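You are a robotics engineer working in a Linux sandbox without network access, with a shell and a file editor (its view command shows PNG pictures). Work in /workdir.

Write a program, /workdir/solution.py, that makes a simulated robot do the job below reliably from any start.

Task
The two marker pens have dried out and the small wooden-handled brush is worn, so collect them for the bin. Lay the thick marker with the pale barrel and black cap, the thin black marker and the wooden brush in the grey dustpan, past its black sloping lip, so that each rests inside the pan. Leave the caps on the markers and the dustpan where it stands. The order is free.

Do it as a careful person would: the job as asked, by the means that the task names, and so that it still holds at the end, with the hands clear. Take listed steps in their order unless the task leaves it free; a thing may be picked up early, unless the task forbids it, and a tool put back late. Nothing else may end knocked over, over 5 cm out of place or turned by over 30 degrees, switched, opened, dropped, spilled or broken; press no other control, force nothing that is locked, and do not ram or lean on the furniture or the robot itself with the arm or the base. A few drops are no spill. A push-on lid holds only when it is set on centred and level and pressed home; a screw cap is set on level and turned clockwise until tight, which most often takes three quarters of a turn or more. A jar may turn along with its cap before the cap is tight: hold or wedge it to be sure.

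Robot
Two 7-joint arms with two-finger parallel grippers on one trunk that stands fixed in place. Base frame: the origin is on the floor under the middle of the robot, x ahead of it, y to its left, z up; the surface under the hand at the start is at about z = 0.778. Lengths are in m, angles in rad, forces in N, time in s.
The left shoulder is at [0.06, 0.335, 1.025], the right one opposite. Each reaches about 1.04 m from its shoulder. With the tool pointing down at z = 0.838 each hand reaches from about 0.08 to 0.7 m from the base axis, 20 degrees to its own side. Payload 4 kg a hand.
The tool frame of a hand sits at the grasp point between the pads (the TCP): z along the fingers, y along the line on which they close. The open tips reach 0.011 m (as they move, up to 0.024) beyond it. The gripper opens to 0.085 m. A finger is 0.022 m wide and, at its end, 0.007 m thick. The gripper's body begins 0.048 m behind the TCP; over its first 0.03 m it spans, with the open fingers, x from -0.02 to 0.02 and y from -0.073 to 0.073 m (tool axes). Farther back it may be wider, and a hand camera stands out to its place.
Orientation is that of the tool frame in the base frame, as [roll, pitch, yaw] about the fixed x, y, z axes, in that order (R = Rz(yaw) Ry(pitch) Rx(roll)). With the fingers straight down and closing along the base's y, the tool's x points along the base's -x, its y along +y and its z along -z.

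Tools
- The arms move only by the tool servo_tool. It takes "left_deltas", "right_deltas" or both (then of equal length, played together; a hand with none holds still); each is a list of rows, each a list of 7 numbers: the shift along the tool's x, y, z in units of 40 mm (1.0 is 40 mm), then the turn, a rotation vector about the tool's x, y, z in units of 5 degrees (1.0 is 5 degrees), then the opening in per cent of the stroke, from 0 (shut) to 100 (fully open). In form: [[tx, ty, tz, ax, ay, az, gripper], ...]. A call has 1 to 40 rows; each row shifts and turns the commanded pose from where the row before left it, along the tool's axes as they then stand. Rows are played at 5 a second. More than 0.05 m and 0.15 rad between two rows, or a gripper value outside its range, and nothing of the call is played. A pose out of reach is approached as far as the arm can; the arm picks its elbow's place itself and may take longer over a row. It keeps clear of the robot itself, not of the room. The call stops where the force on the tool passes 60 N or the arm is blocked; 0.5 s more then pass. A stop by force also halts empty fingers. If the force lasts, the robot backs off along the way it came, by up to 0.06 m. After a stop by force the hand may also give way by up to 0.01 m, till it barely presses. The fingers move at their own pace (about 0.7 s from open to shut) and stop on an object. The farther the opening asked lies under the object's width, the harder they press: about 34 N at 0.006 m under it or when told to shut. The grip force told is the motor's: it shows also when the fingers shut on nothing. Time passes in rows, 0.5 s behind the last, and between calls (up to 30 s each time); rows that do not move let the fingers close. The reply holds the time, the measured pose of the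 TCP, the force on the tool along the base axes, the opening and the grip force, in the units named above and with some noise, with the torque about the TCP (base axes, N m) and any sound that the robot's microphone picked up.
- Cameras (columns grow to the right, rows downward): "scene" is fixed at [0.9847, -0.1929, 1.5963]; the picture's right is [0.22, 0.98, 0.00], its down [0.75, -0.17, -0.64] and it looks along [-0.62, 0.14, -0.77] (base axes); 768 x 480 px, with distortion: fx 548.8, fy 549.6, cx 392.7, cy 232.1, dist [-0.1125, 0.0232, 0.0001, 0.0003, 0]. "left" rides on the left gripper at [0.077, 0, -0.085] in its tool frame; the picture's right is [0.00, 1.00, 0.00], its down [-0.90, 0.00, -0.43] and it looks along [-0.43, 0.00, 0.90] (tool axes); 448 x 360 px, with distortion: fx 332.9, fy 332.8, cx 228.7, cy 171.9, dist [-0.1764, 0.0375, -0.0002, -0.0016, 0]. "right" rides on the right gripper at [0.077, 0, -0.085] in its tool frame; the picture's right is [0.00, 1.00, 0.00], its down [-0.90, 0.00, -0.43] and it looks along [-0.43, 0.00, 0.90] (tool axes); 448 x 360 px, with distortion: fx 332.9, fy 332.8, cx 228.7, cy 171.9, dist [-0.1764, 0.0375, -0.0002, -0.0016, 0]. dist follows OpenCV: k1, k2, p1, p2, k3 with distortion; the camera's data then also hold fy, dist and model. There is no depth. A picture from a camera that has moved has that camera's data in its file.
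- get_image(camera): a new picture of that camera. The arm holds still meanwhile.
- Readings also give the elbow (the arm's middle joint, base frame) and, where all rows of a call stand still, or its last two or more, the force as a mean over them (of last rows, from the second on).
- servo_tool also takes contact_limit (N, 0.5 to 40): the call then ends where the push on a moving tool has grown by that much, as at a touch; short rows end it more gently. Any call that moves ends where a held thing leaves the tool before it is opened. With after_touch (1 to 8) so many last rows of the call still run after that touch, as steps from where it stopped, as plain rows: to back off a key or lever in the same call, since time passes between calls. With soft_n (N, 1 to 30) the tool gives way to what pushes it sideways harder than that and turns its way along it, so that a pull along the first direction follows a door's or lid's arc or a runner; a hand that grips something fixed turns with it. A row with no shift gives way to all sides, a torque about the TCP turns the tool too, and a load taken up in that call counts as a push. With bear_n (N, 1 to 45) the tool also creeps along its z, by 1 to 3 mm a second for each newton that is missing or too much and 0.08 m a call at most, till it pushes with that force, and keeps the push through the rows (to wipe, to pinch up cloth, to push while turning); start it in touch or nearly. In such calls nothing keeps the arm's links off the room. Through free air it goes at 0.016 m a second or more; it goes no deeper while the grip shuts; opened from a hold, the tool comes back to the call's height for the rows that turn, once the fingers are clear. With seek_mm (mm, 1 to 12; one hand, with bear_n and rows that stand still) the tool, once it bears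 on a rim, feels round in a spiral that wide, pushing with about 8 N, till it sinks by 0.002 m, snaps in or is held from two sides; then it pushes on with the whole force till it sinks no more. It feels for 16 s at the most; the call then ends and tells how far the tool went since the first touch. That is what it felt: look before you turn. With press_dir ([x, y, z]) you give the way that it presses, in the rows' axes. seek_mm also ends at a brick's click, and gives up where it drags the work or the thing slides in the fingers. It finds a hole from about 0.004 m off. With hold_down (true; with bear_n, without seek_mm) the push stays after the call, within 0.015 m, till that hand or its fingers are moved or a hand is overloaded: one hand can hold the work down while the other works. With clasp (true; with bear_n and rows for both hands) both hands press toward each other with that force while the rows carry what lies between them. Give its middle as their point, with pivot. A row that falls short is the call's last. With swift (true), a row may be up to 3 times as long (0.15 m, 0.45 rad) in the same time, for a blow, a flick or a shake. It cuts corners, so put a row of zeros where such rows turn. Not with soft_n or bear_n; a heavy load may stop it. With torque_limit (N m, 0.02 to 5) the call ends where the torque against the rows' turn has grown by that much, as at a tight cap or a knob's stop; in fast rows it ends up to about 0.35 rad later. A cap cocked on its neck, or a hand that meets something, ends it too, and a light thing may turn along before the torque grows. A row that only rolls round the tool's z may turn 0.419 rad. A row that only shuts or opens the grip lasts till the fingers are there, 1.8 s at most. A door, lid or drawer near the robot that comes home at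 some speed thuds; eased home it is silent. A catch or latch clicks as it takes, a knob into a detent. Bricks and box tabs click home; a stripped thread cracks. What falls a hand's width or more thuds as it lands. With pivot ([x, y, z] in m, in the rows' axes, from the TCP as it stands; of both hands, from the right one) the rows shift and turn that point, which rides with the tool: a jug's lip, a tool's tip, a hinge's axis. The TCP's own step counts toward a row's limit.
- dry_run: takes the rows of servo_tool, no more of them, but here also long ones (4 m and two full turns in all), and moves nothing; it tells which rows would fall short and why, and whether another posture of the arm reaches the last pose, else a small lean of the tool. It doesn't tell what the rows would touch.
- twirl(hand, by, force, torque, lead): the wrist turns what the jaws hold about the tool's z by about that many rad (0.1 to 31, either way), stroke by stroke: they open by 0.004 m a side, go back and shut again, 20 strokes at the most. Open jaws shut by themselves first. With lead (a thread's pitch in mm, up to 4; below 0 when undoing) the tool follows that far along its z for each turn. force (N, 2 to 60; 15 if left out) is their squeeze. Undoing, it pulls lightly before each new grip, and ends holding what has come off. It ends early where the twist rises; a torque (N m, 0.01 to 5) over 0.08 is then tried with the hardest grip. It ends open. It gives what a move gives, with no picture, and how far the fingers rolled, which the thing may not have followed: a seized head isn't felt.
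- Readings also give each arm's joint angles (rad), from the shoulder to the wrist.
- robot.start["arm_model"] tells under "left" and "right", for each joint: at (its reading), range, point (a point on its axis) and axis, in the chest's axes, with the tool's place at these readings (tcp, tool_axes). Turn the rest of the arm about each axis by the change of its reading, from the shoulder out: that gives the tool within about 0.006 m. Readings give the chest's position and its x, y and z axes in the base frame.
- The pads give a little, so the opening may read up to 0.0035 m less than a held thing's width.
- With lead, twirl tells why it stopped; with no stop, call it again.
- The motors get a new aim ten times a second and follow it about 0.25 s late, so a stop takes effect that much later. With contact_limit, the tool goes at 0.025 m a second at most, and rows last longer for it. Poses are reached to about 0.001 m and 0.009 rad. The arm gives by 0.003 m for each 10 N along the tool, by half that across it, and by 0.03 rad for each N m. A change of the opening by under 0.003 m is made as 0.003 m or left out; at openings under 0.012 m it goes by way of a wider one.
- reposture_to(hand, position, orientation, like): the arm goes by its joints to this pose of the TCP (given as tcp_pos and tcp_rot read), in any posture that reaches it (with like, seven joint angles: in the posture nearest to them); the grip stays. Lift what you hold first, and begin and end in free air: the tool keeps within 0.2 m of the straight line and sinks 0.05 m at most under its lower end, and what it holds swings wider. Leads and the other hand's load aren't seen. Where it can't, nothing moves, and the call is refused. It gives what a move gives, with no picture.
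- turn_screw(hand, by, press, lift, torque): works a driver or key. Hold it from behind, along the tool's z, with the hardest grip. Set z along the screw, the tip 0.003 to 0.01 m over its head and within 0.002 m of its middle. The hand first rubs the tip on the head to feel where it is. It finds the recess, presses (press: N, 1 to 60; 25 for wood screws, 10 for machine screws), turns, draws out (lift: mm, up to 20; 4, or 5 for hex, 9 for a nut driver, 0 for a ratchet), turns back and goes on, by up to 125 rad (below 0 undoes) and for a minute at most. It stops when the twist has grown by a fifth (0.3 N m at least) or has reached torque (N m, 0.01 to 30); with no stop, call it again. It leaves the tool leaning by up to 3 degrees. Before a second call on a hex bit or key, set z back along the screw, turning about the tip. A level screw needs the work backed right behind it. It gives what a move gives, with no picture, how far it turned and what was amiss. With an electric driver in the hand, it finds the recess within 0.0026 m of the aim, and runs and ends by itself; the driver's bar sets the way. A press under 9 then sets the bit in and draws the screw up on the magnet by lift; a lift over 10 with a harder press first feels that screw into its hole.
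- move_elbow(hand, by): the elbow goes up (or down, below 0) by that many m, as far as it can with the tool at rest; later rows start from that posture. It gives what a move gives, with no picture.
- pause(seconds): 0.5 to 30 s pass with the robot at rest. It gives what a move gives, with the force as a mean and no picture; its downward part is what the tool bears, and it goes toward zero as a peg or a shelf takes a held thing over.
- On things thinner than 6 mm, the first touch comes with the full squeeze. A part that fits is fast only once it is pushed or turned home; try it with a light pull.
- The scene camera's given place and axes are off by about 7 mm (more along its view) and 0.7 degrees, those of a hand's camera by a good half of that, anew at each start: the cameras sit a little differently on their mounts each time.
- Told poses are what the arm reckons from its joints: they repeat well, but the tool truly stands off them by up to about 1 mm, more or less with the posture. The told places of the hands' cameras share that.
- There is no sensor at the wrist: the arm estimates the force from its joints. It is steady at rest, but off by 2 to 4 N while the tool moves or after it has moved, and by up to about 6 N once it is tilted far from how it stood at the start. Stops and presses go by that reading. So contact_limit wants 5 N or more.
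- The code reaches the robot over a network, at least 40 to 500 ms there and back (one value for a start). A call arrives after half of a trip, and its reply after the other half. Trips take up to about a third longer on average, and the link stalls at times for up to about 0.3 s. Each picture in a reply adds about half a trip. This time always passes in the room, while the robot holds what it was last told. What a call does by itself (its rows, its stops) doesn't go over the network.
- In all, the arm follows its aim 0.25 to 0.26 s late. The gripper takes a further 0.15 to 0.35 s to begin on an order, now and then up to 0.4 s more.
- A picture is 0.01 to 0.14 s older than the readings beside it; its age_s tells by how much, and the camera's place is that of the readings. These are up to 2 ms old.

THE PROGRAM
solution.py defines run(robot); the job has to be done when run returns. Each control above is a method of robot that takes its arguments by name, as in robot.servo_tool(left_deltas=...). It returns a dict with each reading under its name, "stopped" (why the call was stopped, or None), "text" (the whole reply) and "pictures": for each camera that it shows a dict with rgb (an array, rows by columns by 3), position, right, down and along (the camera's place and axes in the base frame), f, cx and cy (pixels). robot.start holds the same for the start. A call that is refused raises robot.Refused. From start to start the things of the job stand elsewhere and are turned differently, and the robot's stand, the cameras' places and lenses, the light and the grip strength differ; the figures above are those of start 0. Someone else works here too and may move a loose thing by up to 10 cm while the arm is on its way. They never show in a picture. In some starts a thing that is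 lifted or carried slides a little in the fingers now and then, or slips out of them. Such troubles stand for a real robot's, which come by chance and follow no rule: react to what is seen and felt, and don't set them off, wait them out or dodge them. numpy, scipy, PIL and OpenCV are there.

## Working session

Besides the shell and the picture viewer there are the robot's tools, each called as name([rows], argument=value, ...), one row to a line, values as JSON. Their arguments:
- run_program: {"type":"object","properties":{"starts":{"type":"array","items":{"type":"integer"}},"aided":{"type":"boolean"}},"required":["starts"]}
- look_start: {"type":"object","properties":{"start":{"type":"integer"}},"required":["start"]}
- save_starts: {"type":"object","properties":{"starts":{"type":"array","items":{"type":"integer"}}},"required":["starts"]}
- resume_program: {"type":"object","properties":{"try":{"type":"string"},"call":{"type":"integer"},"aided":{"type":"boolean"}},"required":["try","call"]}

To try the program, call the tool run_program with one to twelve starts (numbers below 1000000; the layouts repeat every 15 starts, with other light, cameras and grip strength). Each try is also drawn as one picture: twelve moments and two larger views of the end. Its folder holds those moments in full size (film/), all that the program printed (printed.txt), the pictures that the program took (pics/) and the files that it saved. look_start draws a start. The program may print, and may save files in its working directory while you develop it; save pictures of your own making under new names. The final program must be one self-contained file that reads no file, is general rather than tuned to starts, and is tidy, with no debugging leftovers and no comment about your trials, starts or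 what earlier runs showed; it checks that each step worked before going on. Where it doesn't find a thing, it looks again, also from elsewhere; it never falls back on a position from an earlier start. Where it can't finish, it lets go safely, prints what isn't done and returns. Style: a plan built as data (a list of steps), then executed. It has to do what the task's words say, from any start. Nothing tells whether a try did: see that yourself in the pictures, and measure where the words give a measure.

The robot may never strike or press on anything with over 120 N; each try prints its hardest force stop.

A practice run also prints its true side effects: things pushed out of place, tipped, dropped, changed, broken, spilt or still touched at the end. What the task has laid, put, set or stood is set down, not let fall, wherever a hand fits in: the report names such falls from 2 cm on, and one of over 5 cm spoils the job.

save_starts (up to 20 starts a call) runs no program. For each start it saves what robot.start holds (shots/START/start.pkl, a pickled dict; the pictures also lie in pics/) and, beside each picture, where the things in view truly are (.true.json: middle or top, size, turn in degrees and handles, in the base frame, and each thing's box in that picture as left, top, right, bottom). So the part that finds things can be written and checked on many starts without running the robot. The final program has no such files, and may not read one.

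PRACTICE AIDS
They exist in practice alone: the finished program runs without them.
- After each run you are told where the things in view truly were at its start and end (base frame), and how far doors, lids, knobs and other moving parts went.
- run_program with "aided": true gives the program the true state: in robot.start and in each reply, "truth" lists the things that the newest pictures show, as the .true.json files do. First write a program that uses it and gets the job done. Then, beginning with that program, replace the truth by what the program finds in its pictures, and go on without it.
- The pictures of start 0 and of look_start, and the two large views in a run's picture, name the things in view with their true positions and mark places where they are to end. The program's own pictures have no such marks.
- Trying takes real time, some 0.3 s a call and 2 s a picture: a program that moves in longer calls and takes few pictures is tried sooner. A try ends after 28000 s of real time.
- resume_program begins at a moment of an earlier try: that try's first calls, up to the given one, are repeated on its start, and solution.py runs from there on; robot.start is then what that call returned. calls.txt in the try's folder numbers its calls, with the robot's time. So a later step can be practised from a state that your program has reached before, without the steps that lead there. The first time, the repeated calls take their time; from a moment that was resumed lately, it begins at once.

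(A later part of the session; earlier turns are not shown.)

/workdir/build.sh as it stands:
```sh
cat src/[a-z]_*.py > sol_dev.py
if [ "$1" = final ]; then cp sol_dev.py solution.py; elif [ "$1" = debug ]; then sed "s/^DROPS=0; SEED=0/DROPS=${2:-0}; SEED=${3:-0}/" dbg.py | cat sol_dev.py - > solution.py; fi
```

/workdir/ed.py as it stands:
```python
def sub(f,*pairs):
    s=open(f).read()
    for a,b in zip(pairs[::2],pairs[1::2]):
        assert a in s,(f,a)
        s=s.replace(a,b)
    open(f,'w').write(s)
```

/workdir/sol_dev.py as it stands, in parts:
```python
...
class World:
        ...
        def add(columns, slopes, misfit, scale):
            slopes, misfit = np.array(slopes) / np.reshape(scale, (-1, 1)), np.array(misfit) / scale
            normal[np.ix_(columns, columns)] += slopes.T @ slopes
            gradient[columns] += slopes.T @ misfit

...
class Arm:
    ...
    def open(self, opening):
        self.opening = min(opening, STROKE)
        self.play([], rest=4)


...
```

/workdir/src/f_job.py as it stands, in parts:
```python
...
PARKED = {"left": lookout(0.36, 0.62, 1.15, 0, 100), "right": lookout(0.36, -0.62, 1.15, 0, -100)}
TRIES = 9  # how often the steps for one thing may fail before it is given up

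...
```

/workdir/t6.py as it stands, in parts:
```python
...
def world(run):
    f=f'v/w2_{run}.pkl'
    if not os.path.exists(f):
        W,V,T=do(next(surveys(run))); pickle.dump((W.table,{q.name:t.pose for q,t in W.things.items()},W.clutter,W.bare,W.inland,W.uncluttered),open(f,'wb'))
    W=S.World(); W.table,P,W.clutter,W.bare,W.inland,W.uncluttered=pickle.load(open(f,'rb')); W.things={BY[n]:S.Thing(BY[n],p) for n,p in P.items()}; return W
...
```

```bash
cd /workdir && sh build.sh && awk 'length>120{print FILENAME": "FNR": "length}' src/*.py; python -m pyflakes sol_dev.py 2>&1 | head; python - <<'EOF'
import ast,collections
src=open('/workdir/sol_dev.py').read(); t=ast.parse(src); c=collections.Counter()
for n in ast.walk(t):
    if isinstance(n,ast.Name) and isinstance(n.ctx,ast.Load): c[n.id]+=1
    if isinstance(n,ast.Attribute) and isinstance(n.ctx,ast.Load): c[n.attr]+=1
d=set()
for n in ast.walk(t):
    if isinstance(n,(ast.FunctionDef,ast.ClassDef)): d.add(n.name)
    if isinstance(n,ast.Name) and isinstance(n.ctx,ast.Store): d.add(n.id)
    if isinstance(n,ast.Attribute) and isinstance(n.ctx,ast.Store): d.add(n.attr)
    if isinstance(n,ast.alias): d.add(n.asname or n.name)
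    if isinstance(n,ast.FunctionDef):
        used={m.id for m in ast.walk(n) if isinstance(m,ast.Name) and isinstance(m.ctx,ast.Load)}
        for a in [a.arg for a in n.args.args]+[m.id for m in ast.walk(n) if isinstance(m,ast.Name) and isinstance(m.ctx,ast.Store)]:
            if a not in used and a not in('self','_'): print('unused',n.name,a)
print([x for x in d if not c[x]])
EOF
sed -n '/^# -* the plan/,$p' src/f_job.py
```

```text
python3.13: No module named pyflakes
unused find_way cost
unused find_way cost
unused find_way cost
unused find_way cost
['_', 'run', '__init__']
# ---------------------------------------------------------------- the plan

BEGIN = [Job.free_hand, Job.survey]
FOR_EACH_THING = [Job.reach, Job.grip, Job.lift, Job.carry, Job.set_down, Job.confirm]
FINISH = [Job.inspect]


def make_plan(shapes):
    """The steps that bring these things into the pan, each as a method of Job and the thing it is about.

    A thing's steps come twice: the second round is for the other hand, where the first has only passed it on.
    """
    return ([(step, ()) for step in BEGIN]
            + [(step, (shape,)) for shape in shapes for step in 2 * FOR_EACH_THING]
            + [(step, ()) for step in FINISH])


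def execute(job, plan):
    """Make the steps that are still needed; returns the one that failed, if any did."""
    settled = set()
    for step, about in plan:
        if step is FOR_EACH_THING[0]:
            settled = job.done
        if settled.intersection(about):
            continue
        try:
            step(job, *about)
        except (Trouble, job.robot.Refused) as trouble:
            print(f"{step.__name__}: {trouble}")
            return step, about
    return None


def run(robot):
    job, failures = Job(robot), Counter()
    for _ in range(TRIES * len(WANTED)):
        shapes = [shape for shape in WANTED if failures[shape,] < TRIES]
        shapes.sort(key=lambda shape: failures[shape,] // 3 + (shape not in job.world.things))
        failed = execute(job, make_plan(shapes))
        failures[failed[1] if failed else ()] += 1
        if failures[()] == TRIES or not failed and job.done.issuperset(shapes):
            break
    if failed:
        execute(job, [(Job.free_hand, ())])
    for shape in WANTED:
        if not job.world.in_pan(shape):
            print(f"Not done: the {shape.name} is not in the dustpan.")
        elif shape not in job.laid:
            print(f"The {shape.name} lies in the dustpan where it fell or rolled; it could not be laid anew.")
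        else:
            print(f"The {shape.name} has been laid in the dustpan.")
```

```bash
cd /workdir && python - <<'EOF'
from ed import sub
sub('src/f_job.py','''        failures[failed[1] if failed else ()] += 1
''','''        about = failed[1] if failed else ()
        failures[about] += 1 if all(shape in job.world.things for shape in about) else 3
''','''TRIES = 9  # how often the steps for one thing may fail before it is given up''','''TRIES = 9  # how often the steps for one thing may fail before it is given up; a vain search counts thrice''')
EOF
sh build.sh final && python -c "import solution" && grep -n -i "truth\|pickle\|debug\|open(" solution.py | grep -v "arm.open\|def open"; wc -l solution.py
```

```text
1536 solution.py
```

run_program(starts=[200,201,202,203,204,205,206,207,208,209])

```text
start 200: the program ran to its end; ended at 174 s after 82 calls; force stops 0; side effects: none; picture: runs/025_start200/film.png
truly, at the start (base frame, m): thick marker middle [0.655, 0.169, 0.785], turned 9.0 degrees; dustpan top [0.446, -0.201, 0.782], turned -10.0 degrees; thin marker middle [0.652, 0.248, 0.783], turned -121.0 degrees; suede brush middle [0.468, 0.086, 0.791], turned -161.0 degrees; flask cap middle [0.646, 0.385, 0.982], turned -89.0 degrees; bottle cap middle [0.665, 0.291, 0.949], turned -89.0 degrees; vacuum flask middle [0.646, 0.385, 0.874], turned -89.0 degrees; dustpan middle [0.409, -0.195, 0.809], turned -10.0 degrees; drinking bottle middle [0.665, 0.291, 0.863], turned -89.0 degrees; mobile phone middle [0.496, 0.257, 0.782], turned -73.0 degrees; thin marker cap middle [0.609, 0.275, 0.784], turned -121.0 degrees; earbud case lid middle [0.602, 0.199, 0.795], turned to -0.0 degrees (shut 0.0, open 105.0);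 earbud case middle [0.602, 0.199, 0.784], turned -89.0 degrees; thick marker cap middle [0.647, 0.218, 0.786], turned 9.0 degrees; peanut middle [0.746, 0.336, 0.784], turned 51.0 degrees; peanut middle [0.747, 0.275, 0.784], turned -58.0 degrees
truly, at the end (base frame, m): thick marker middle [0.432, -0.206, 0.788], turned -11.0 degrees; dustpan top [0.449, -0.202, 0.782], turned -10.0 degrees; thin marker middle [0.465, -0.186, 0.787], turned -9.0 degrees; suede brush middle [0.502, -0.212, 0.796], turned -100.0 degrees; dustpan middle [0.412, -0.196, 0.809], turned -10.0 degrees; thin marker cap middle [0.457, -0.236, 0.788], turned -9.0 degrees; thick marker cap middle [0.441, -0.158, 0.79], turned -11.0 degrees; flask cap middle [0.646, 0.385, 0.982], turned -89.0 degrees; bottle cap middle [0.665, 0.291, 0.949], turned -89.0 degrees; vacuum flask middle [0.646, 0.385, 0.874], turned -89.0 degrees; drinking bottle middle [0.665, 0.291, 0.863], turned -89.0 degrees; mobile phone middle [0.496, 0.257, 0.782], turned -73.0 degrees; earbud case lid middle [0.602, 0.199, 0.795], turned to -0.0 degrees (shut 0.0, open 105.0); single boot upper from beside the row middle [0.725, 0.001, 0.831]; tie cord middle [0.652, -0.451, 0.771]; top boot upper from the left pile of two middle [0.501, -0.566, 0.853]
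truly, parts that move: earbud case lid turns from 0 (shut) to 105 (open) degrees: -0 at the start, -0 to -0 on the way, -0 at the end
The thick marker has been laid in the dustpan.
The thin marker has been laid in the dustpan.
The brush has been laid in the dustpan.

start 201: the program ran to its end; ended at 187 s after 84 calls; force stops 0; side effects: none; picture: runs/025_start201/film.png
truly, at the start (base frame, m): thick marker middle [0.717, 0.141, 0.797], turned 8.0 degrees; dustpan top [0.483, -0.179, 0.794], turned 91.0 degrees; thin marker middle [0.714, 0.22, 0.795], turned -122.0 degrees; suede brush middle [0.578, 0.063, 0.803], turned 99.0 degrees; dustpan middle [0.483, -0.216, 0.821], turned 91.0 degrees; flask cap middle [0.711, 0.358, 0.994], turned -89.0 degrees; mobile phone middle [0.559, 0.232, 0.794], turned -73.0 degrees; bottle cap middle [0.728, 0.263, 0.961], turned -89.0 degrees; vacuum flask middle [0.711, 0.358, 0.886], turned -89.0 degrees; earbud case lid middle [0.664, 0.172, 0.807], turned to -0.0 degrees (shut 0.0, open 105.0); drinking bottle middle [0.728, 0.263, 0.875], turned -89.0 degrees; thin marker cap middle [0.672, 0.248, 0.796], turned -122.0 degrees; earbud case middle [0.664, 0.172, 0.796], turned -89.0 degrees
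truly, at the end (base frame, m): thick marker middle [0.49, -0.198, 0.8], turned 90.0 degrees; dustpan top [0.483, -0.179, 0.794], turned 91.0 degrees; thin marker middle [0.486, -0.166, 0.799], turned -88.0 degrees; suede brush middle [0.483, -0.126, 0.807], turned 1.0 degrees; dustpan middle [0.483, -0.216, 0.821], turned 91.0 degrees; thick marker cap middle [0.441, -0.198, 0.802], turned 90.0 degrees; thin marker cap middle [0.435, -0.167, 0.8], turned -88.0 degrees; flask cap middle [0.711, 0.358, 0.994], turned -89.0 degrees; bottle cap middle [0.728, 0.263, 0.961], turned -89.0 degrees; vacuum flask middle [0.711, 0.358, 0.886], turned -89.0 degrees; mobile phone middle [0.559, 0.232, 0.794], turned -73.0 degrees; drinking bottle middle [0.728, 0.263, 0.875], turned -89.0 degrees; single boot upper from beside the row middle [0.785, -0.028, 0.843]; earbud case lid middle [0.664, 0.172, 0.807], turned to -0.0 degrees (shut 0.0, open 105.0); earbud case middle [0.664, 0.172, 0.796], turned -89.0 degrees
truly, parts that move: earbud case lid turns from 0 (shut) to 105 (open) degrees: -0 at the start, -0 to -0 on the way, -0 at the end
The thick marker has been laid in the dustpan.
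The thin marker has been laid in the dustpan.
The brush has been laid in the dustpan.

start 202: the program ran to its end; ended at 264 s after 116 calls; force stops 0; side effects: none; picture: runs/025_start202/film.png
truly, at the start (base frame, m): thick marker middle [0.729, 0.105, 0.786], turned 4.0 degrees; dustpan top [0.489, -0.255, 0.783], turned -92.0 degrees; thin marker middle [0.733, 0.184, 0.784], turned -126.0 degrees; suede brush middle [0.485, 0.093, 0.792], turned 170.0 degrees; flask cap middle [0.739, 0.321, 0.983], turned -94.0 degrees; bottle cap middle [0.75, 0.226, 0.95], turned -94.0 degrees; dustpan middle [0.49, -0.217, 0.81], turned -92.0 degrees; mobile phone middle [0.579, 0.207, 0.783], turned -78.0 degrees; vacuum flask middle [0.739, 0.321, 0.875], turned -94.0 degrees; drinking bottle middle [0.75, 0.226, 0.864], turned -94.0 degrees; earbud case lid middle [0.679, 0.139, 0.796], turned to -0.0 degrees (shut 0.0, open 105.0); thin marker cap middle [0.692, 0.214, 0.785], turned -126.0 degrees; earbud case middle [0.679, 0.139, 0.785], turned -94.0 degrees; thick marker cap middle [0.725, 0.154, 0.787], turned 4.0 degrees; single boot upper from beside the row middle [0.785, -0.069, 0.832]
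truly, at the end (base frame, m): thick marker middle [0.498, -0.236, 0.789], turned 87.0 degrees; dustpan top [0.489, -0.255, 0.783], turned -92.0 degrees; thin marker middle [0.478, -0.268, 0.788], turned -91.0 degrees; suede brush middle [0.491, -0.309, 0.796], turned 179.0 degrees; dustpan middle [0.49, -0.217, 0.81], turned -92.0 degrees; thick marker cap middle [0.448, -0.234, 0.791], turned 87.0 degrees; thin marker cap middle [0.427, -0.266, 0.789], turned -91.0 degrees; top boot upper from the left pile of two middle [0.512, -0.614, 0.853]; tie cord middle [0.672, -0.512, 0.772]; bottom boot upper from the left pile of two middle [0.513, -0.615, 0.845]; single boot upper from beside the row middle [0.785, -0.069, 0.832]; innermost boot upper from the row middle [0.858, -0.393, 0.823]; second boot upper from the row middle [0.869, -0.394, 0.834]
truly, parts that move: earbud case lid turns from 0 (shut) to 105 (open) degrees: -0 at the start, -0 to -0 on the way, -0 at the end
grip: something near the thin marker has been moved
The thick marker has been laid in the dustpan.
The thin marker has been laid in the dustpan.
The brush has been laid in the dustpan.

start 203: the program ran to its end; ended at 176 s after 82 calls; force stops 0; side effects: none; picture: runs/025_start203/film.png
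truly, at the start (base frame, m): thick marker middle [0.716, 0.225, 0.796], turned 14.0 degrees; dustpan top [0.479, -0.154, 0.793], turned -175.0 degrees; thin marker middle [0.706, 0.303, 0.794], turned -116.0 degrees; suede brush middle [0.466, 0.128, 0.802], turned -91.0 degrees; flask cap middle [0.689, 0.44, 0.993], turned -84.0 degrees; mobile phone middle [0.55, 0.299, 0.793], turned -68.0 degrees; bottle cap middle [0.716, 0.348, 0.96], turned -84.0 degrees; dustpan middle [0.517, -0.151, 0.82], turned -175.0 degrees; vacuum flask middle [0.689, 0.44, 0.885], turned -84.0 degrees; drinking bottle middle [0.716, 0.348, 0.874], turned -84.0 degrees; thin marker cap middle [0.661, 0.326, 0.795], turned -116.0 degrees; earbud case lid middle [0.661, 0.251, 0.806], turned to -0.0 degrees (shut 0.0, open 105.0); earbud case middle [0.661, 0.25, 0.795], turned -84.0 degrees; thick marker cap middle [0.704, 0.273, 0.797], turned 14.0 degrees
truly, at the end (base frame, m): thick marker middle [0.497, -0.161, 0.799], turned 3.0 degrees; dustpan top [0.479, -0.154, 0.793], turned -175.0 degrees; thin marker middle [0.466, -0.161, 0.798], turned -175.0 degrees; suede brush middle [0.425, -0.157, 0.806], turned -85.0 degrees; dustpan middle [0.517, -0.151, 0.82], turned -175.0 degrees; thick marker cap middle [0.494, -0.112, 0.801], turned 3.0 degrees; thin marker cap middle [0.462, -0.111, 0.799], turned -175.0 degrees; flask cap middle [0.689, 0.44, 0.993], turned -84.0 degrees; bottle cap middle [0.716, 0.348, 0.96], turned -84.0 degrees; mobile phone middle [0.55, 0.299, 0.793], turned -68.0 degrees; drinking bottle middle [0.716, 0.348, 0.874], turned -84.0 degrees; vacuum flask middle [0.689, 0.44, 0.885], turned -84.0 degrees; earbud case lid middle [0.661, 0.251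, 0.806], turned to -0.0 degrees (shut 0.0, open 105.0); earbud case middle [0.661, 0.25, 0.795], turned -84.0 degrees; top boot upper from the left pile of two middle [0.626, -0.521, 0.863]; bottom boot upper from the left pile of two middle [0.627, -0.521, 0.855]
truly, parts that move: earbud case lid turns from 0 (shut) to 105 (open) degrees: -0 at the start, -0 to -0 on the way, -0 at the end
The thick marker has been laid in the dustpan.
The thin marker has been laid in the dustpan.
The brush has been laid in the dustpan.

start 204: the program ran to its end; ended at 199 s after 82 calls; force stops 0; side effects: none; picture: runs/025_start204/film.png
truly, at the start (base frame, m): thick marker middle [0.648, 0.151, 0.787], turned 14.0 degrees; dustpan top [0.419, -0.158, 0.784], turned 106.0 degrees; thin marker middle [0.637, 0.229, 0.785], turned -116.0 degrees; suede brush middle [0.517, 0.077, 0.793], turned -150.0 degrees; flask cap middle [0.62, 0.365, 0.984], turned -83.0 degrees; bottle cap middle [0.647, 0.273, 0.951], turned -83.0 degrees; dustpan middle [0.43, -0.194, 0.811], turned 106.0 degrees; vacuum flask middle [0.62, 0.365, 0.876], turned -83.0 degrees; drinking bottle middle [0.647, 0.273, 0.865], turned -83.0 degrees; mobile phone middle [0.482, 0.224, 0.784], turned -67.0 degrees; thin marker cap middle [0.592, 0.252, 0.786], turned -116.0 degrees; earbud case lid middle [0.592, 0.176, 0.797], turned to -0.0 degrees (shut 0.0, open 105.0); earbud case middle [0.592, 0.176, 0.786], turned -83.0 degrees; thick marker cap middle [0.635, 0.198, 0.788], turned 14.0 degrees; peanut middle [0.723, 0.325, 0.786], turned 56.0 degrees; peanut middle [0.73, 0.264, 0.786], turned -53.0 degrees
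truly, at the end (base frame, m): thick marker middle [0.416, -0.178, 0.79], turned -75.0 degrees; dustpan top [0.419, -0.158, 0.784], turned 106.0 degrees; thin marker middle [0.439, -0.142, 0.788], turned -73.0 degrees; suede brush middle [0.407, -0.107, 0.797], turned -164.0 degrees; flask cap middle [0.62, 0.365, 0.984], turned -83.0 degrees; dustpan middle [0.43, -0.195, 0.811], turned 106.0 degrees; thin marker cap middle [0.39, -0.156, 0.79], turned -73.0 degrees; thick marker cap middle [0.464, -0.165, 0.792], turned -75.0 degrees; bottle cap middle [0.647, 0.273, 0.951], turned -83.0 degrees; vacuum flask middle [0.62, 0.365, 0.876], turned -83.0 degrees; drinking bottle middle [0.647, 0.273, 0.865], turned -83.0 degrees; mobile phone middle [0.482, 0.224, 0.784], turned -67.0 degrees; earbud case lid middle [0.592, 0.176, 0.797], turned to -0.0 degrees (shut 0.0, open 105.0); single boot upper from beside the row middle [0.733, -0.011, 0.833]; earbud case middle [0.592, 0.176, 0.786], turned -83.0 degrees
truly, parts that move: earbud case lid turns from 0 (shut) to 105 (open) degrees: -0 at the start, -0 to -0 on the way, -0 at the end
The thick marker has been laid in the dustpan.
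The thin marker has been laid in the dustpan.
The brush has been laid in the dustpan.

start 205: the program ran to its end; ended at 295 s after 126 calls; force stops 0; side effects: none; picture: runs/025_start205/film.png
truly, at the start (base frame, m): thick marker middle [0.656, 0.192, 0.792], turned 13.0 degrees; dustpan top [0.47, -0.156, 0.79], turned 9.0 degrees; thin marker middle [0.647, 0.271, 0.79], turned -117.0 degrees; suede brush middle [0.484, 0.09, 0.799], turned -70.0 degrees; flask cap middle [0.632, 0.407, 0.989], turned -85.0 degrees; bottle cap middle [0.658, 0.315, 0.957], turned -85.0 degrees; vacuum flask middle [0.632, 0.407, 0.882], turned -85.0 degrees; drinking bottle middle [0.658, 0.315, 0.871], turned -85.0 degrees; dustpan middle [0.432, -0.161, 0.817], turned 9.0 degrees; mobile phone middle [0.491, 0.269, 0.79], turned -69.0 degrees; thin marker cap middle [0.602, 0.294, 0.792], turned -117.0 degrees; earbud case lid middle [0.601, 0.219, 0.803], turned to -0.0 degrees (shut 0.0, open 105.0); earbud case middle [0.601, 0.218, 0.791], turned -85.0 degrees; thick marker cap middle [0.645, 0.24, 0.794], turned 13.0 degrees; peanut middle [0.735, 0.365, 0.792], turned 55.0 degrees; peanut middle [0.746, 0.335, 0.792], turned -14.0 degrees
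truly, at the end (base frame, m): thick marker middle [0.454, -0.165, 0.796], turned 8.0 degrees; dustpan top [0.47, -0.156, 0.79], turned 9.0 degrees; thin marker middle [0.48, -0.134, 0.794], turned 10.0 degrees; suede brush middle [0.522, -0.138, 0.803], turned -81.0 degrees; dustpan middle [0.432, -0.162, 0.817], turned 9.0 degrees; thin marker cap middle [0.488, -0.184, 0.796], turned 10.0 degrees; thick marker cap middle [0.447, -0.116, 0.797], turned 8.0 degrees; flask cap middle [0.632, 0.407, 0.989], turned -85.0 degrees; bottle cap middle [0.658, 0.315, 0.957], turned -85.0 degrees; vacuum flask middle [0.632, 0.407, 0.882], turned -85.0 degrees; drinking bottle middle [0.658, 0.315, 0.871], turned -85.0 degrees; mobile phone middle [0.491, 0.269, 0.79], turned -69.0 degrees; single boot upper from beside the row middle [0.738, 0.029, 0.838]; earbud case lid middle [0.601, 0.219, 0.803], turned to -0.0 degrees (shut 0.0, open 105.0); earbud case middle [0.601, 0.218, 0.791], turned -85.0 degrees; tie cord middle [0.695, -0.427, 0.778]
truly, parts that move: earbud case lid turns from 0 (shut) to 105 (open) degrees: -0 at the start, -0 to -0 on the way, -0 at the end
lift: stopped in row 3 (left hand): the held thing left the tool; the commanded pose is now the measured one
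lift: stopped in row 3 (left hand): the held thing left the tool; the commanded pose is now the measured one
The thick marker has been laid in the dustpan.
The thin marker has been laid in the dustpan.
The brush has been laid in the dustpan.

start 206: the program ran to its end; ended at 183 s after 86 calls; force stops 0; side effects: none; picture: runs/025_start206/film.png
truly, at the start (base frame, m): thick marker middle [0.691, 0.02, 0.791], turned 1.0 degrees; dustpan top [0.419, -0.268, 0.789], turned 84.0 degrees; thin marker middle [0.699, 0.099, 0.789], turned -129.0 degrees; suede brush middle [0.463, -0.042, 0.798], turned 144.0 degrees; dustpan middle [0.415, -0.306, 0.815], turned 84.0 degrees; flask cap middle [0.712, 0.236, 0.988], turned -96.0 degrees; bottle cap middle [0.718, 0.14, 0.956], turned -96.0 degrees; single boot upper from beside the row middle [0.738, -0.156, 0.837]; mobile phone middle [0.546, 0.129, 0.789], turned -80.0 degrees; drinking bottle middle [0.718, 0.14, 0.87], turned -96.0 degrees; earbud case lid middle [0.643, 0.057, 0.802], turned to -0.0 degrees (shut 0.0, open 105.0); vacuum flask middle [0.712, 0.236, 0.881], turned -96.0 degrees; earbud case middle [0.643, 0.057, 0.79], turned -96.0 degrees; thin marker cap middle [0.66, 0.131, 0.791], turned -129.0 degrees; thick marker cap middle [0.69, 0.07, 0.793], turned 1.0 degrees; innermost boot upper from the row middle [0.794, -0.484, 0.828]
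truly, at the end (base frame, m): thick marker middle [0.411, -0.286, 0.795], turned -97.0 degrees; dustpan top [0.419, -0.268, 0.789], turned 84.0 degrees; thin marker middle [0.426, -0.254, 0.793], turned -95.0 degrees; suede brush middle [0.444, -0.216, 0.802], turned 174.0 degrees; dustpan middle [0.415, -0.306, 0.815], turned 84.0 degrees; thick marker cap middle [0.46, -0.292, 0.796], turned -97.0 degrees; thin marker cap middle [0.376, -0.249, 0.794], turned -95.0 degrees; flask cap middle [0.712, 0.236, 0.988], turned -96.0 degrees; bottle cap middle [0.718, 0.14, 0.956], turned -96.0 degrees; vacuum flask middle [0.712, 0.236, 0.881], turned -96.0 degrees; single boot upper from beside the row middle [0.738, -0.156, 0.837]; mobile phone middle [0.546, 0.129, 0.789], turned -80.0 degrees; drinking bottle middle [0.718, 0.14, 0.87], turned -96.0 degrees
truly, parts that move: earbud case lid turns from 0 (shut) to 105 (open) degrees: -0 at the start, -0 to -0 on the way, -0 at the end
The thick marker has been laid in the dustpan.
The thin marker has been laid in the dustpan.
The brush has been laid in the dustpan.

start 207: the program ran to its end; ended at 201 s after 96 calls; force stops 0; side effects: none; picture: runs/025_start207/film.png
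truly, at the start (base frame, m): thick marker middle [0.654, 0.053, 0.786], turned 4.0 degrees; dustpan top [0.402, -0.342, 0.784], turned -104.0 degrees; thin marker middle [0.658, 0.131, 0.784], turned -126.0 degrees; suede brush middle [0.518, -0.039, 0.793], turned 43.0 degrees; bottle cap middle [0.675, 0.174, 0.951], turned -93.0 degrees; flask cap middle [0.664, 0.269, 0.983], turned -93.0 degrees; dustpan middle [0.411, -0.305, 0.81], turned -104.0 degrees; mobile phone middle [0.504, 0.154, 0.784], turned -77.0 degrees; drinking bottle middle [0.675, 0.174, 0.865], turned -93.0 degrees; earbud case lid middle [0.604, 0.087, 0.797], turned to -0.0 degrees (shut 0.0, open 105.0); single boot upper from beside the row middle [0.71, -0.121, 0.832]; vacuum flask middle [0.664, 0.269, 0.876], turned -93.0 degrees; earbud case middle [0.604, 0.087, 0.785], turned -93.0 degrees; thin marker cap middle [0.617, 0.162, 0.786], turned -126.0 degrees; thick marker cap middle [0.651, 0.102, 0.788], turned 4.0 degrees; innermost boot upper from the row middle [0.784, -0.445, 0.823]
truly, at the end (base frame, m): thick marker middle [0.415, -0.328, 0.79], turned 75.0 degrees; dustpan top [0.402, -0.342, 0.784], turned -104.0 degrees; thin marker middle [0.391, -0.358, 0.788], turned 76.0 degrees; suede brush middle [0.401, -0.402, 0.797], turned -15.0 degrees; dustpan middle [0.411, -0.305, 0.81], turned -104.0 degrees; thick marker cap middle [0.367, -0.315, 0.791], turned 75.0 degrees; thin marker cap middle [0.44, -0.371, 0.789], turned 76.0 degrees; top boot upper from the left pile of two middle [0.438, -0.667, 0.854]; bottom boot upper from the left pile of two middle [0.439, -0.667, 0.845]; tie cord middle [0.598, -0.565, 0.772]; single boot upper from beside the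 row middle [0.71, -0.121, 0.832]; innermost boot upper from the row middle [0.784, -0.445, 0.823]; second boot upper from the row middle [0.794, -0.446, 0.835]
truly, parts that move: earbud case lid turns from 0 (shut) to 105 (open) degrees: -0 at the start, -0 to -0 on the way, -0 at the end
The thick marker has been laid in the dustpan.
The thin marker has been laid in the dustpan.
The brush has been laid in the dustpan.

start 208: the program ran to its end; ended at 187 s after 80 calls; force stops 0; side effects: none; picture: runs/025_start208/film.png
truly, at the start (base frame, m): thick marker middle [0.652, 0.105, 0.792], turned 6.0 degrees; dustpan top [0.402, -0.227, 0.79], turned 88.0 degrees; thin marker middle [0.652, 0.184, 0.79], turned -124.0 degrees; suede brush middle [0.444, 0.095, 0.799], turned -3.0 degrees; flask cap middle [0.653, 0.322, 0.989], turned -91.0 degrees; bottle cap middle [0.668, 0.227, 0.957], turned -91.0 degrees; dustpan middle [0.401, -0.265, 0.817], turned 88.0 degrees; vacuum flask middle [0.653, 0.322, 0.882], turned -91.0 degrees; mobile phone middle [0.498, 0.201, 0.79], turned -75.0 degrees; drinking bottle middle [0.668, 0.227, 0.871], turned -91.0 degrees; thin marker cap middle [0.611, 0.213, 0.792], turned -124.0 degrees; earbud case lid middle [0.601, 0.138, 0.803], turned to -0.0 degrees (shut 0.0, open 105.0); earbud case middle [0.601, 0.137, 0.791], turned -91.0 degrees; thick marker cap middle [0.647, 0.154, 0.794], turned 6.0 degrees; single boot upper from beside the row middle [0.715, -0.066, 0.838]; peanut middle [0.75, 0.268, 0.791], turned 48.0 degrees
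truly, at the end (base frame, m): thick marker middle [0.408, -0.244, 0.796], turned 87.0 degrees; dustpan top [0.402, -0.227, 0.79], turned 88.0 degrees; thin marker middle [0.397, -0.211, 0.794], turned 89.0 degrees; suede brush middle [0.39, -0.173, 0.803], turned -2.0 degrees; dustpan middle [0.401, -0.265, 0.817], turned 88.0 degrees; thick marker cap middle [0.359, -0.241, 0.797], turned 87.0 degrees; thin marker cap middle [0.448, -0.213, 0.795], turned 89.0 degrees; flask cap middle [0.653, 0.322, 0.989], turned -91.0 degrees; bottle cap middle [0.668, 0.227, 0.957], turned -91.0 degrees; vacuum flask middle [0.653, 0.322, 0.882], turned -91.0 degrees; drinking bottle middle [0.668, 0.227, 0.871], turned -91.0 degrees; mobile phone middle [0.498, 0.201, 0.79], turned -75.0 degrees; earbud case lid middle [0.601, 0.138, 0.803], turned to -0.0 degrees (shut 0.0, open 105.0); single boot upper from beside the row middle [0.715, -0.066, 0.838]; earbud case middle [0.601, 0.137, 0.791], turned -91.0 degrees; tie cord middle [0.621, -0.514, 0.778]
truly, parts that move: earbud case lid turns from 0 (shut) to 105 (open) degrees: -0 at the start, -0 to -0 on the way, -0 at the end
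The thick marker has been laid in the dustpan.
The thin marker has been laid in the dustpan.
The brush has been laid in the dustpan.

start 209: the program ran to its end; ended at 283 s after 130 calls; force stops 0; side effects: none; picture: runs/025_start209/film.png
truly, at the start (base frame, m): thick marker middle [0.695, 0.12, 0.784], turned 8.0 degrees; dustpan top [0.466, -0.241, 0.782], turned -79.0 degrees; thin marker middle [0.693, 0.199, 0.782], turned -122.0 degrees; suede brush middle [0.489, 0.081, 0.791], turned -155.0 degrees; flask cap middle [0.688, 0.336, 0.981], turned -89.0 degrees; bottle cap middle [0.706, 0.242, 0.949], turned -89.0 degrees; dustpan middle [0.458, -0.204, 0.809], turned -79.0 degrees; mobile phone middle [0.537, 0.209, 0.782], turned -73.0 degrees; vacuum flask middle [0.688, 0.336, 0.874], turned -89.0 degrees; drinking bottle middle [0.706, 0.242, 0.863], turned -89.0 degrees; thin marker cap middle [0.65, 0.226, 0.784], turned -122.0 degrees; earbud case lid middle [0.643, 0.15, 0.795], turned to -0.0 degrees (shut 0.0, open 105.0); earbud case middle [0.643, 0.15, 0.783], turned -89.0 degrees; thick marker cap middle [0.688, 0.169, 0.786], turned 8.0 degrees; single boot upper from beside the row middle [0.764, -0.049, 0.83]; peanut middle [0.787, 0.286, 0.784], turned 50.0 degrees
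truly, at the end (base frame, m): thick marker middle [0.458, -0.226, 0.788], turned -80.0 degrees; dustpan top [0.466, -0.241, 0.782], turned -79.0 degrees; thin marker middle [0.458, -0.255, 0.786], turned -78.0 degrees; suede brush middle [0.475, -0.293, 0.795], turned -169.0 degrees; dustpan middle [0.458, -0.204, 0.809], turned -79.0 degrees; thick marker cap middle [0.507, -0.217, 0.789], turned -80.0 degrees; thin marker cap middle [0.409, -0.265, 0.788], turned -78.0 degrees; single boot upper from beside the row middle [0.764, -0.049, 0.83]; top boot upper from the left pile of two middle [0.535, -0.614, 0.852]; tie cord middle [0.687, -0.5, 0.77]; bottom boot upper from the left pile of two middle [0.536, -0.614, 0.843]
truly, parts that move: earbud case lid turns from 0 (shut) to 105 (open) degrees: -0 at the start, -0 to -0 on the way, -0 at the end
The thick marker has been laid in the dustpan.
The thin marker has been laid in the dustpan.
The brush has been laid in the dustpan.
```

```bash
cd /workdir && wc -l solution.py && md5sum solution.py && ls runs | tail -15 && ls runs/025_start200 && grep -n -i -E "debug|open\(|imwrite|truth|np\.load|pickle" solution.py | head
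```

```text
1536 solution.py
18240305625d9b9de81553c0b3b2f2cc  solution.py
023_start158
023_start162
023_start164
023_start173
024_start150
025_start200
025_start201
025_start202
025_start203
025_start204
025_start205
025_start206
025_start207
025_start208
025_start209
calls.txt
film
film.png
pics
printed.txt
solution.py
1250:    def open(self, opening):
1366:                    self.arm.open(STROKE)
1391:            self.arm.open(opening)
1413:                arm.open(grip.width + 0.005)
1420:        arm.open(0)
1422:            arm.open(grip.width + PLAY)
1462:        self.arm.open(max(self.arm.gap, self.move.grip.width) + RELEASE)
```

View /workdir/runs/025_start205/film.png

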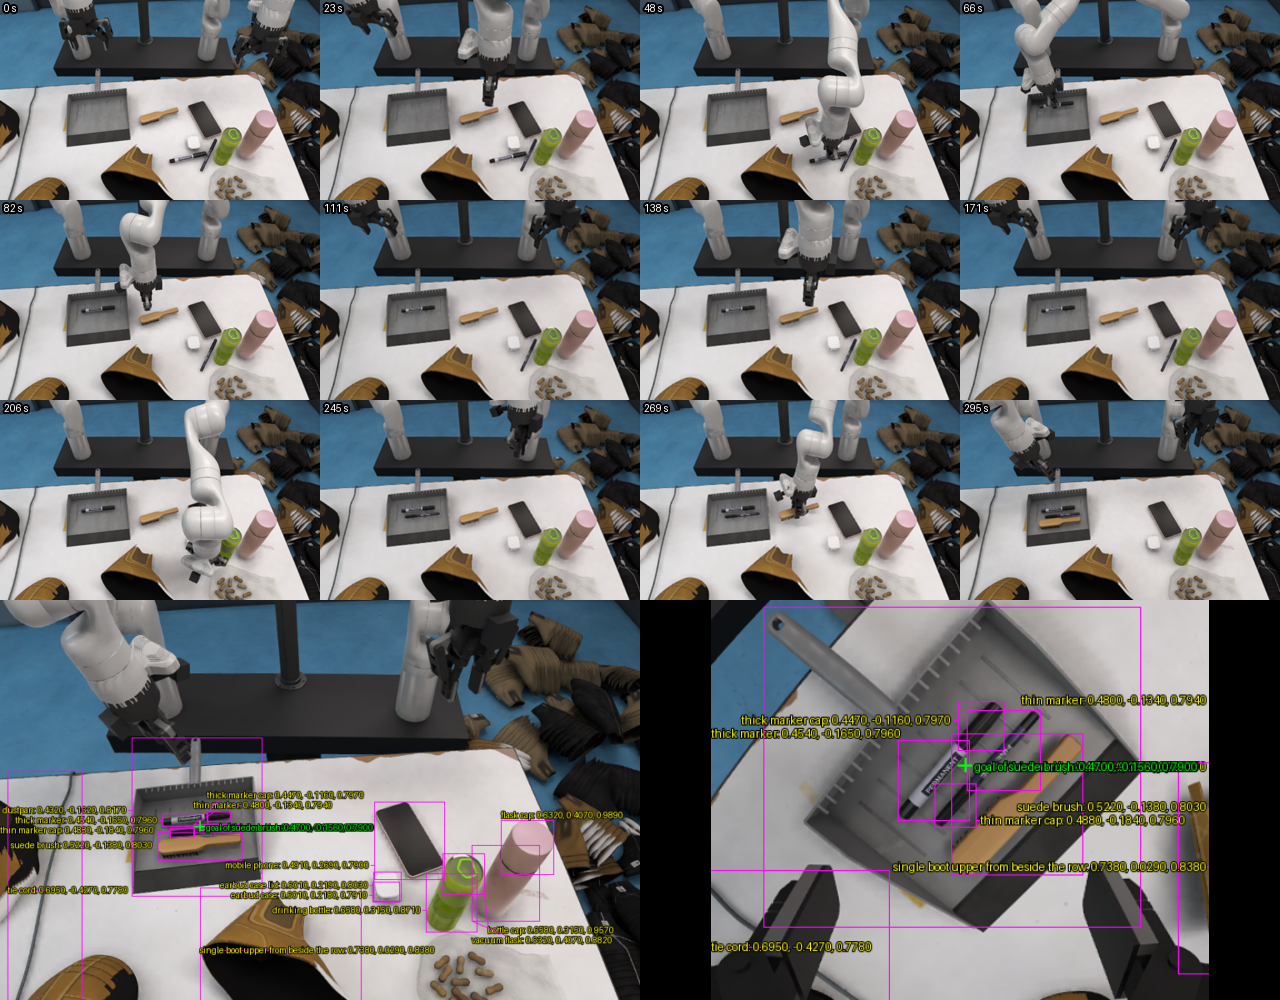

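View /workdir/runs/025_start200/film.png

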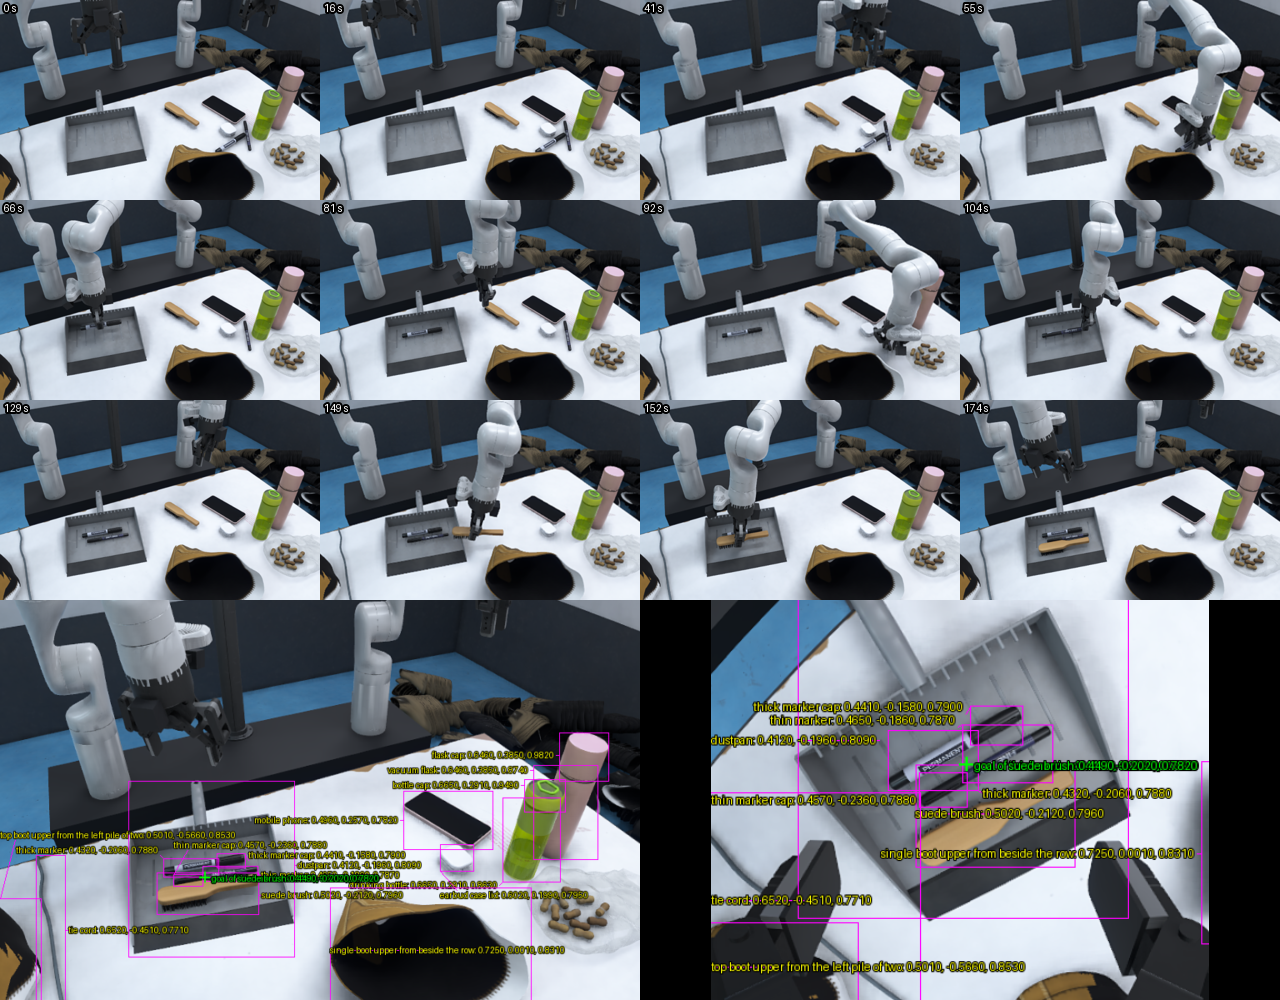

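```bash
cd /workdir && cmp solution.py runs/025_start200/solution.py && for s in 200 202 205; do echo "== $s"; cat runs/025_start$s/printed.txt | tail -30; done
```

```text
== 200
The thick marker has been laid in the dustpan.
The thin marker has been laid in the dustpan.
The brush has been laid in the dustpan.
== 202
grip: something near the thin marker has been moved
The thick marker has been laid in the dustpan.
The thin marker has been laid in the dustpan.
The brush has been laid in the dustpan.
== 205
lift: stopped in row 3 (left hand): the held thing left the tool; the commanded pose is now the measured one
lift: stopped in row 3 (left hand): the held thing left the tool; the commanded pose is now the measured one
The thick marker has been laid in the dustpan.
The thin marker has been laid in the dustpan.
The brush has been laid in the dustpan.
```

```bash
cd /workdir && ls runs/025_start200/film runs/025_start200/pics | tail -40
```

```text
035_left.json
035_left.png
040_left.json
040_left.png
044_scene.json
044_scene.png
046_scene.json
046_scene.png
047_left.json
047_left.png
049_left.json
049_left.png
058_scene.json
058_scene.png
060_scene.json
060_scene.png
061_left.json
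061_left.png
066_left.json
066_left.png
072_scene.json
072_scene.png
074_scene.json
074_scene.png
075_left.json
075_left.png
077_left.json
077_left.png
086_scene.json
086_scene.png
088_scene.json
088_scene.png
089_left.json
089_left.png
094_left.json
094_left.png
096_scene.json
096_scene.png
098_right.json
098_right.png
```

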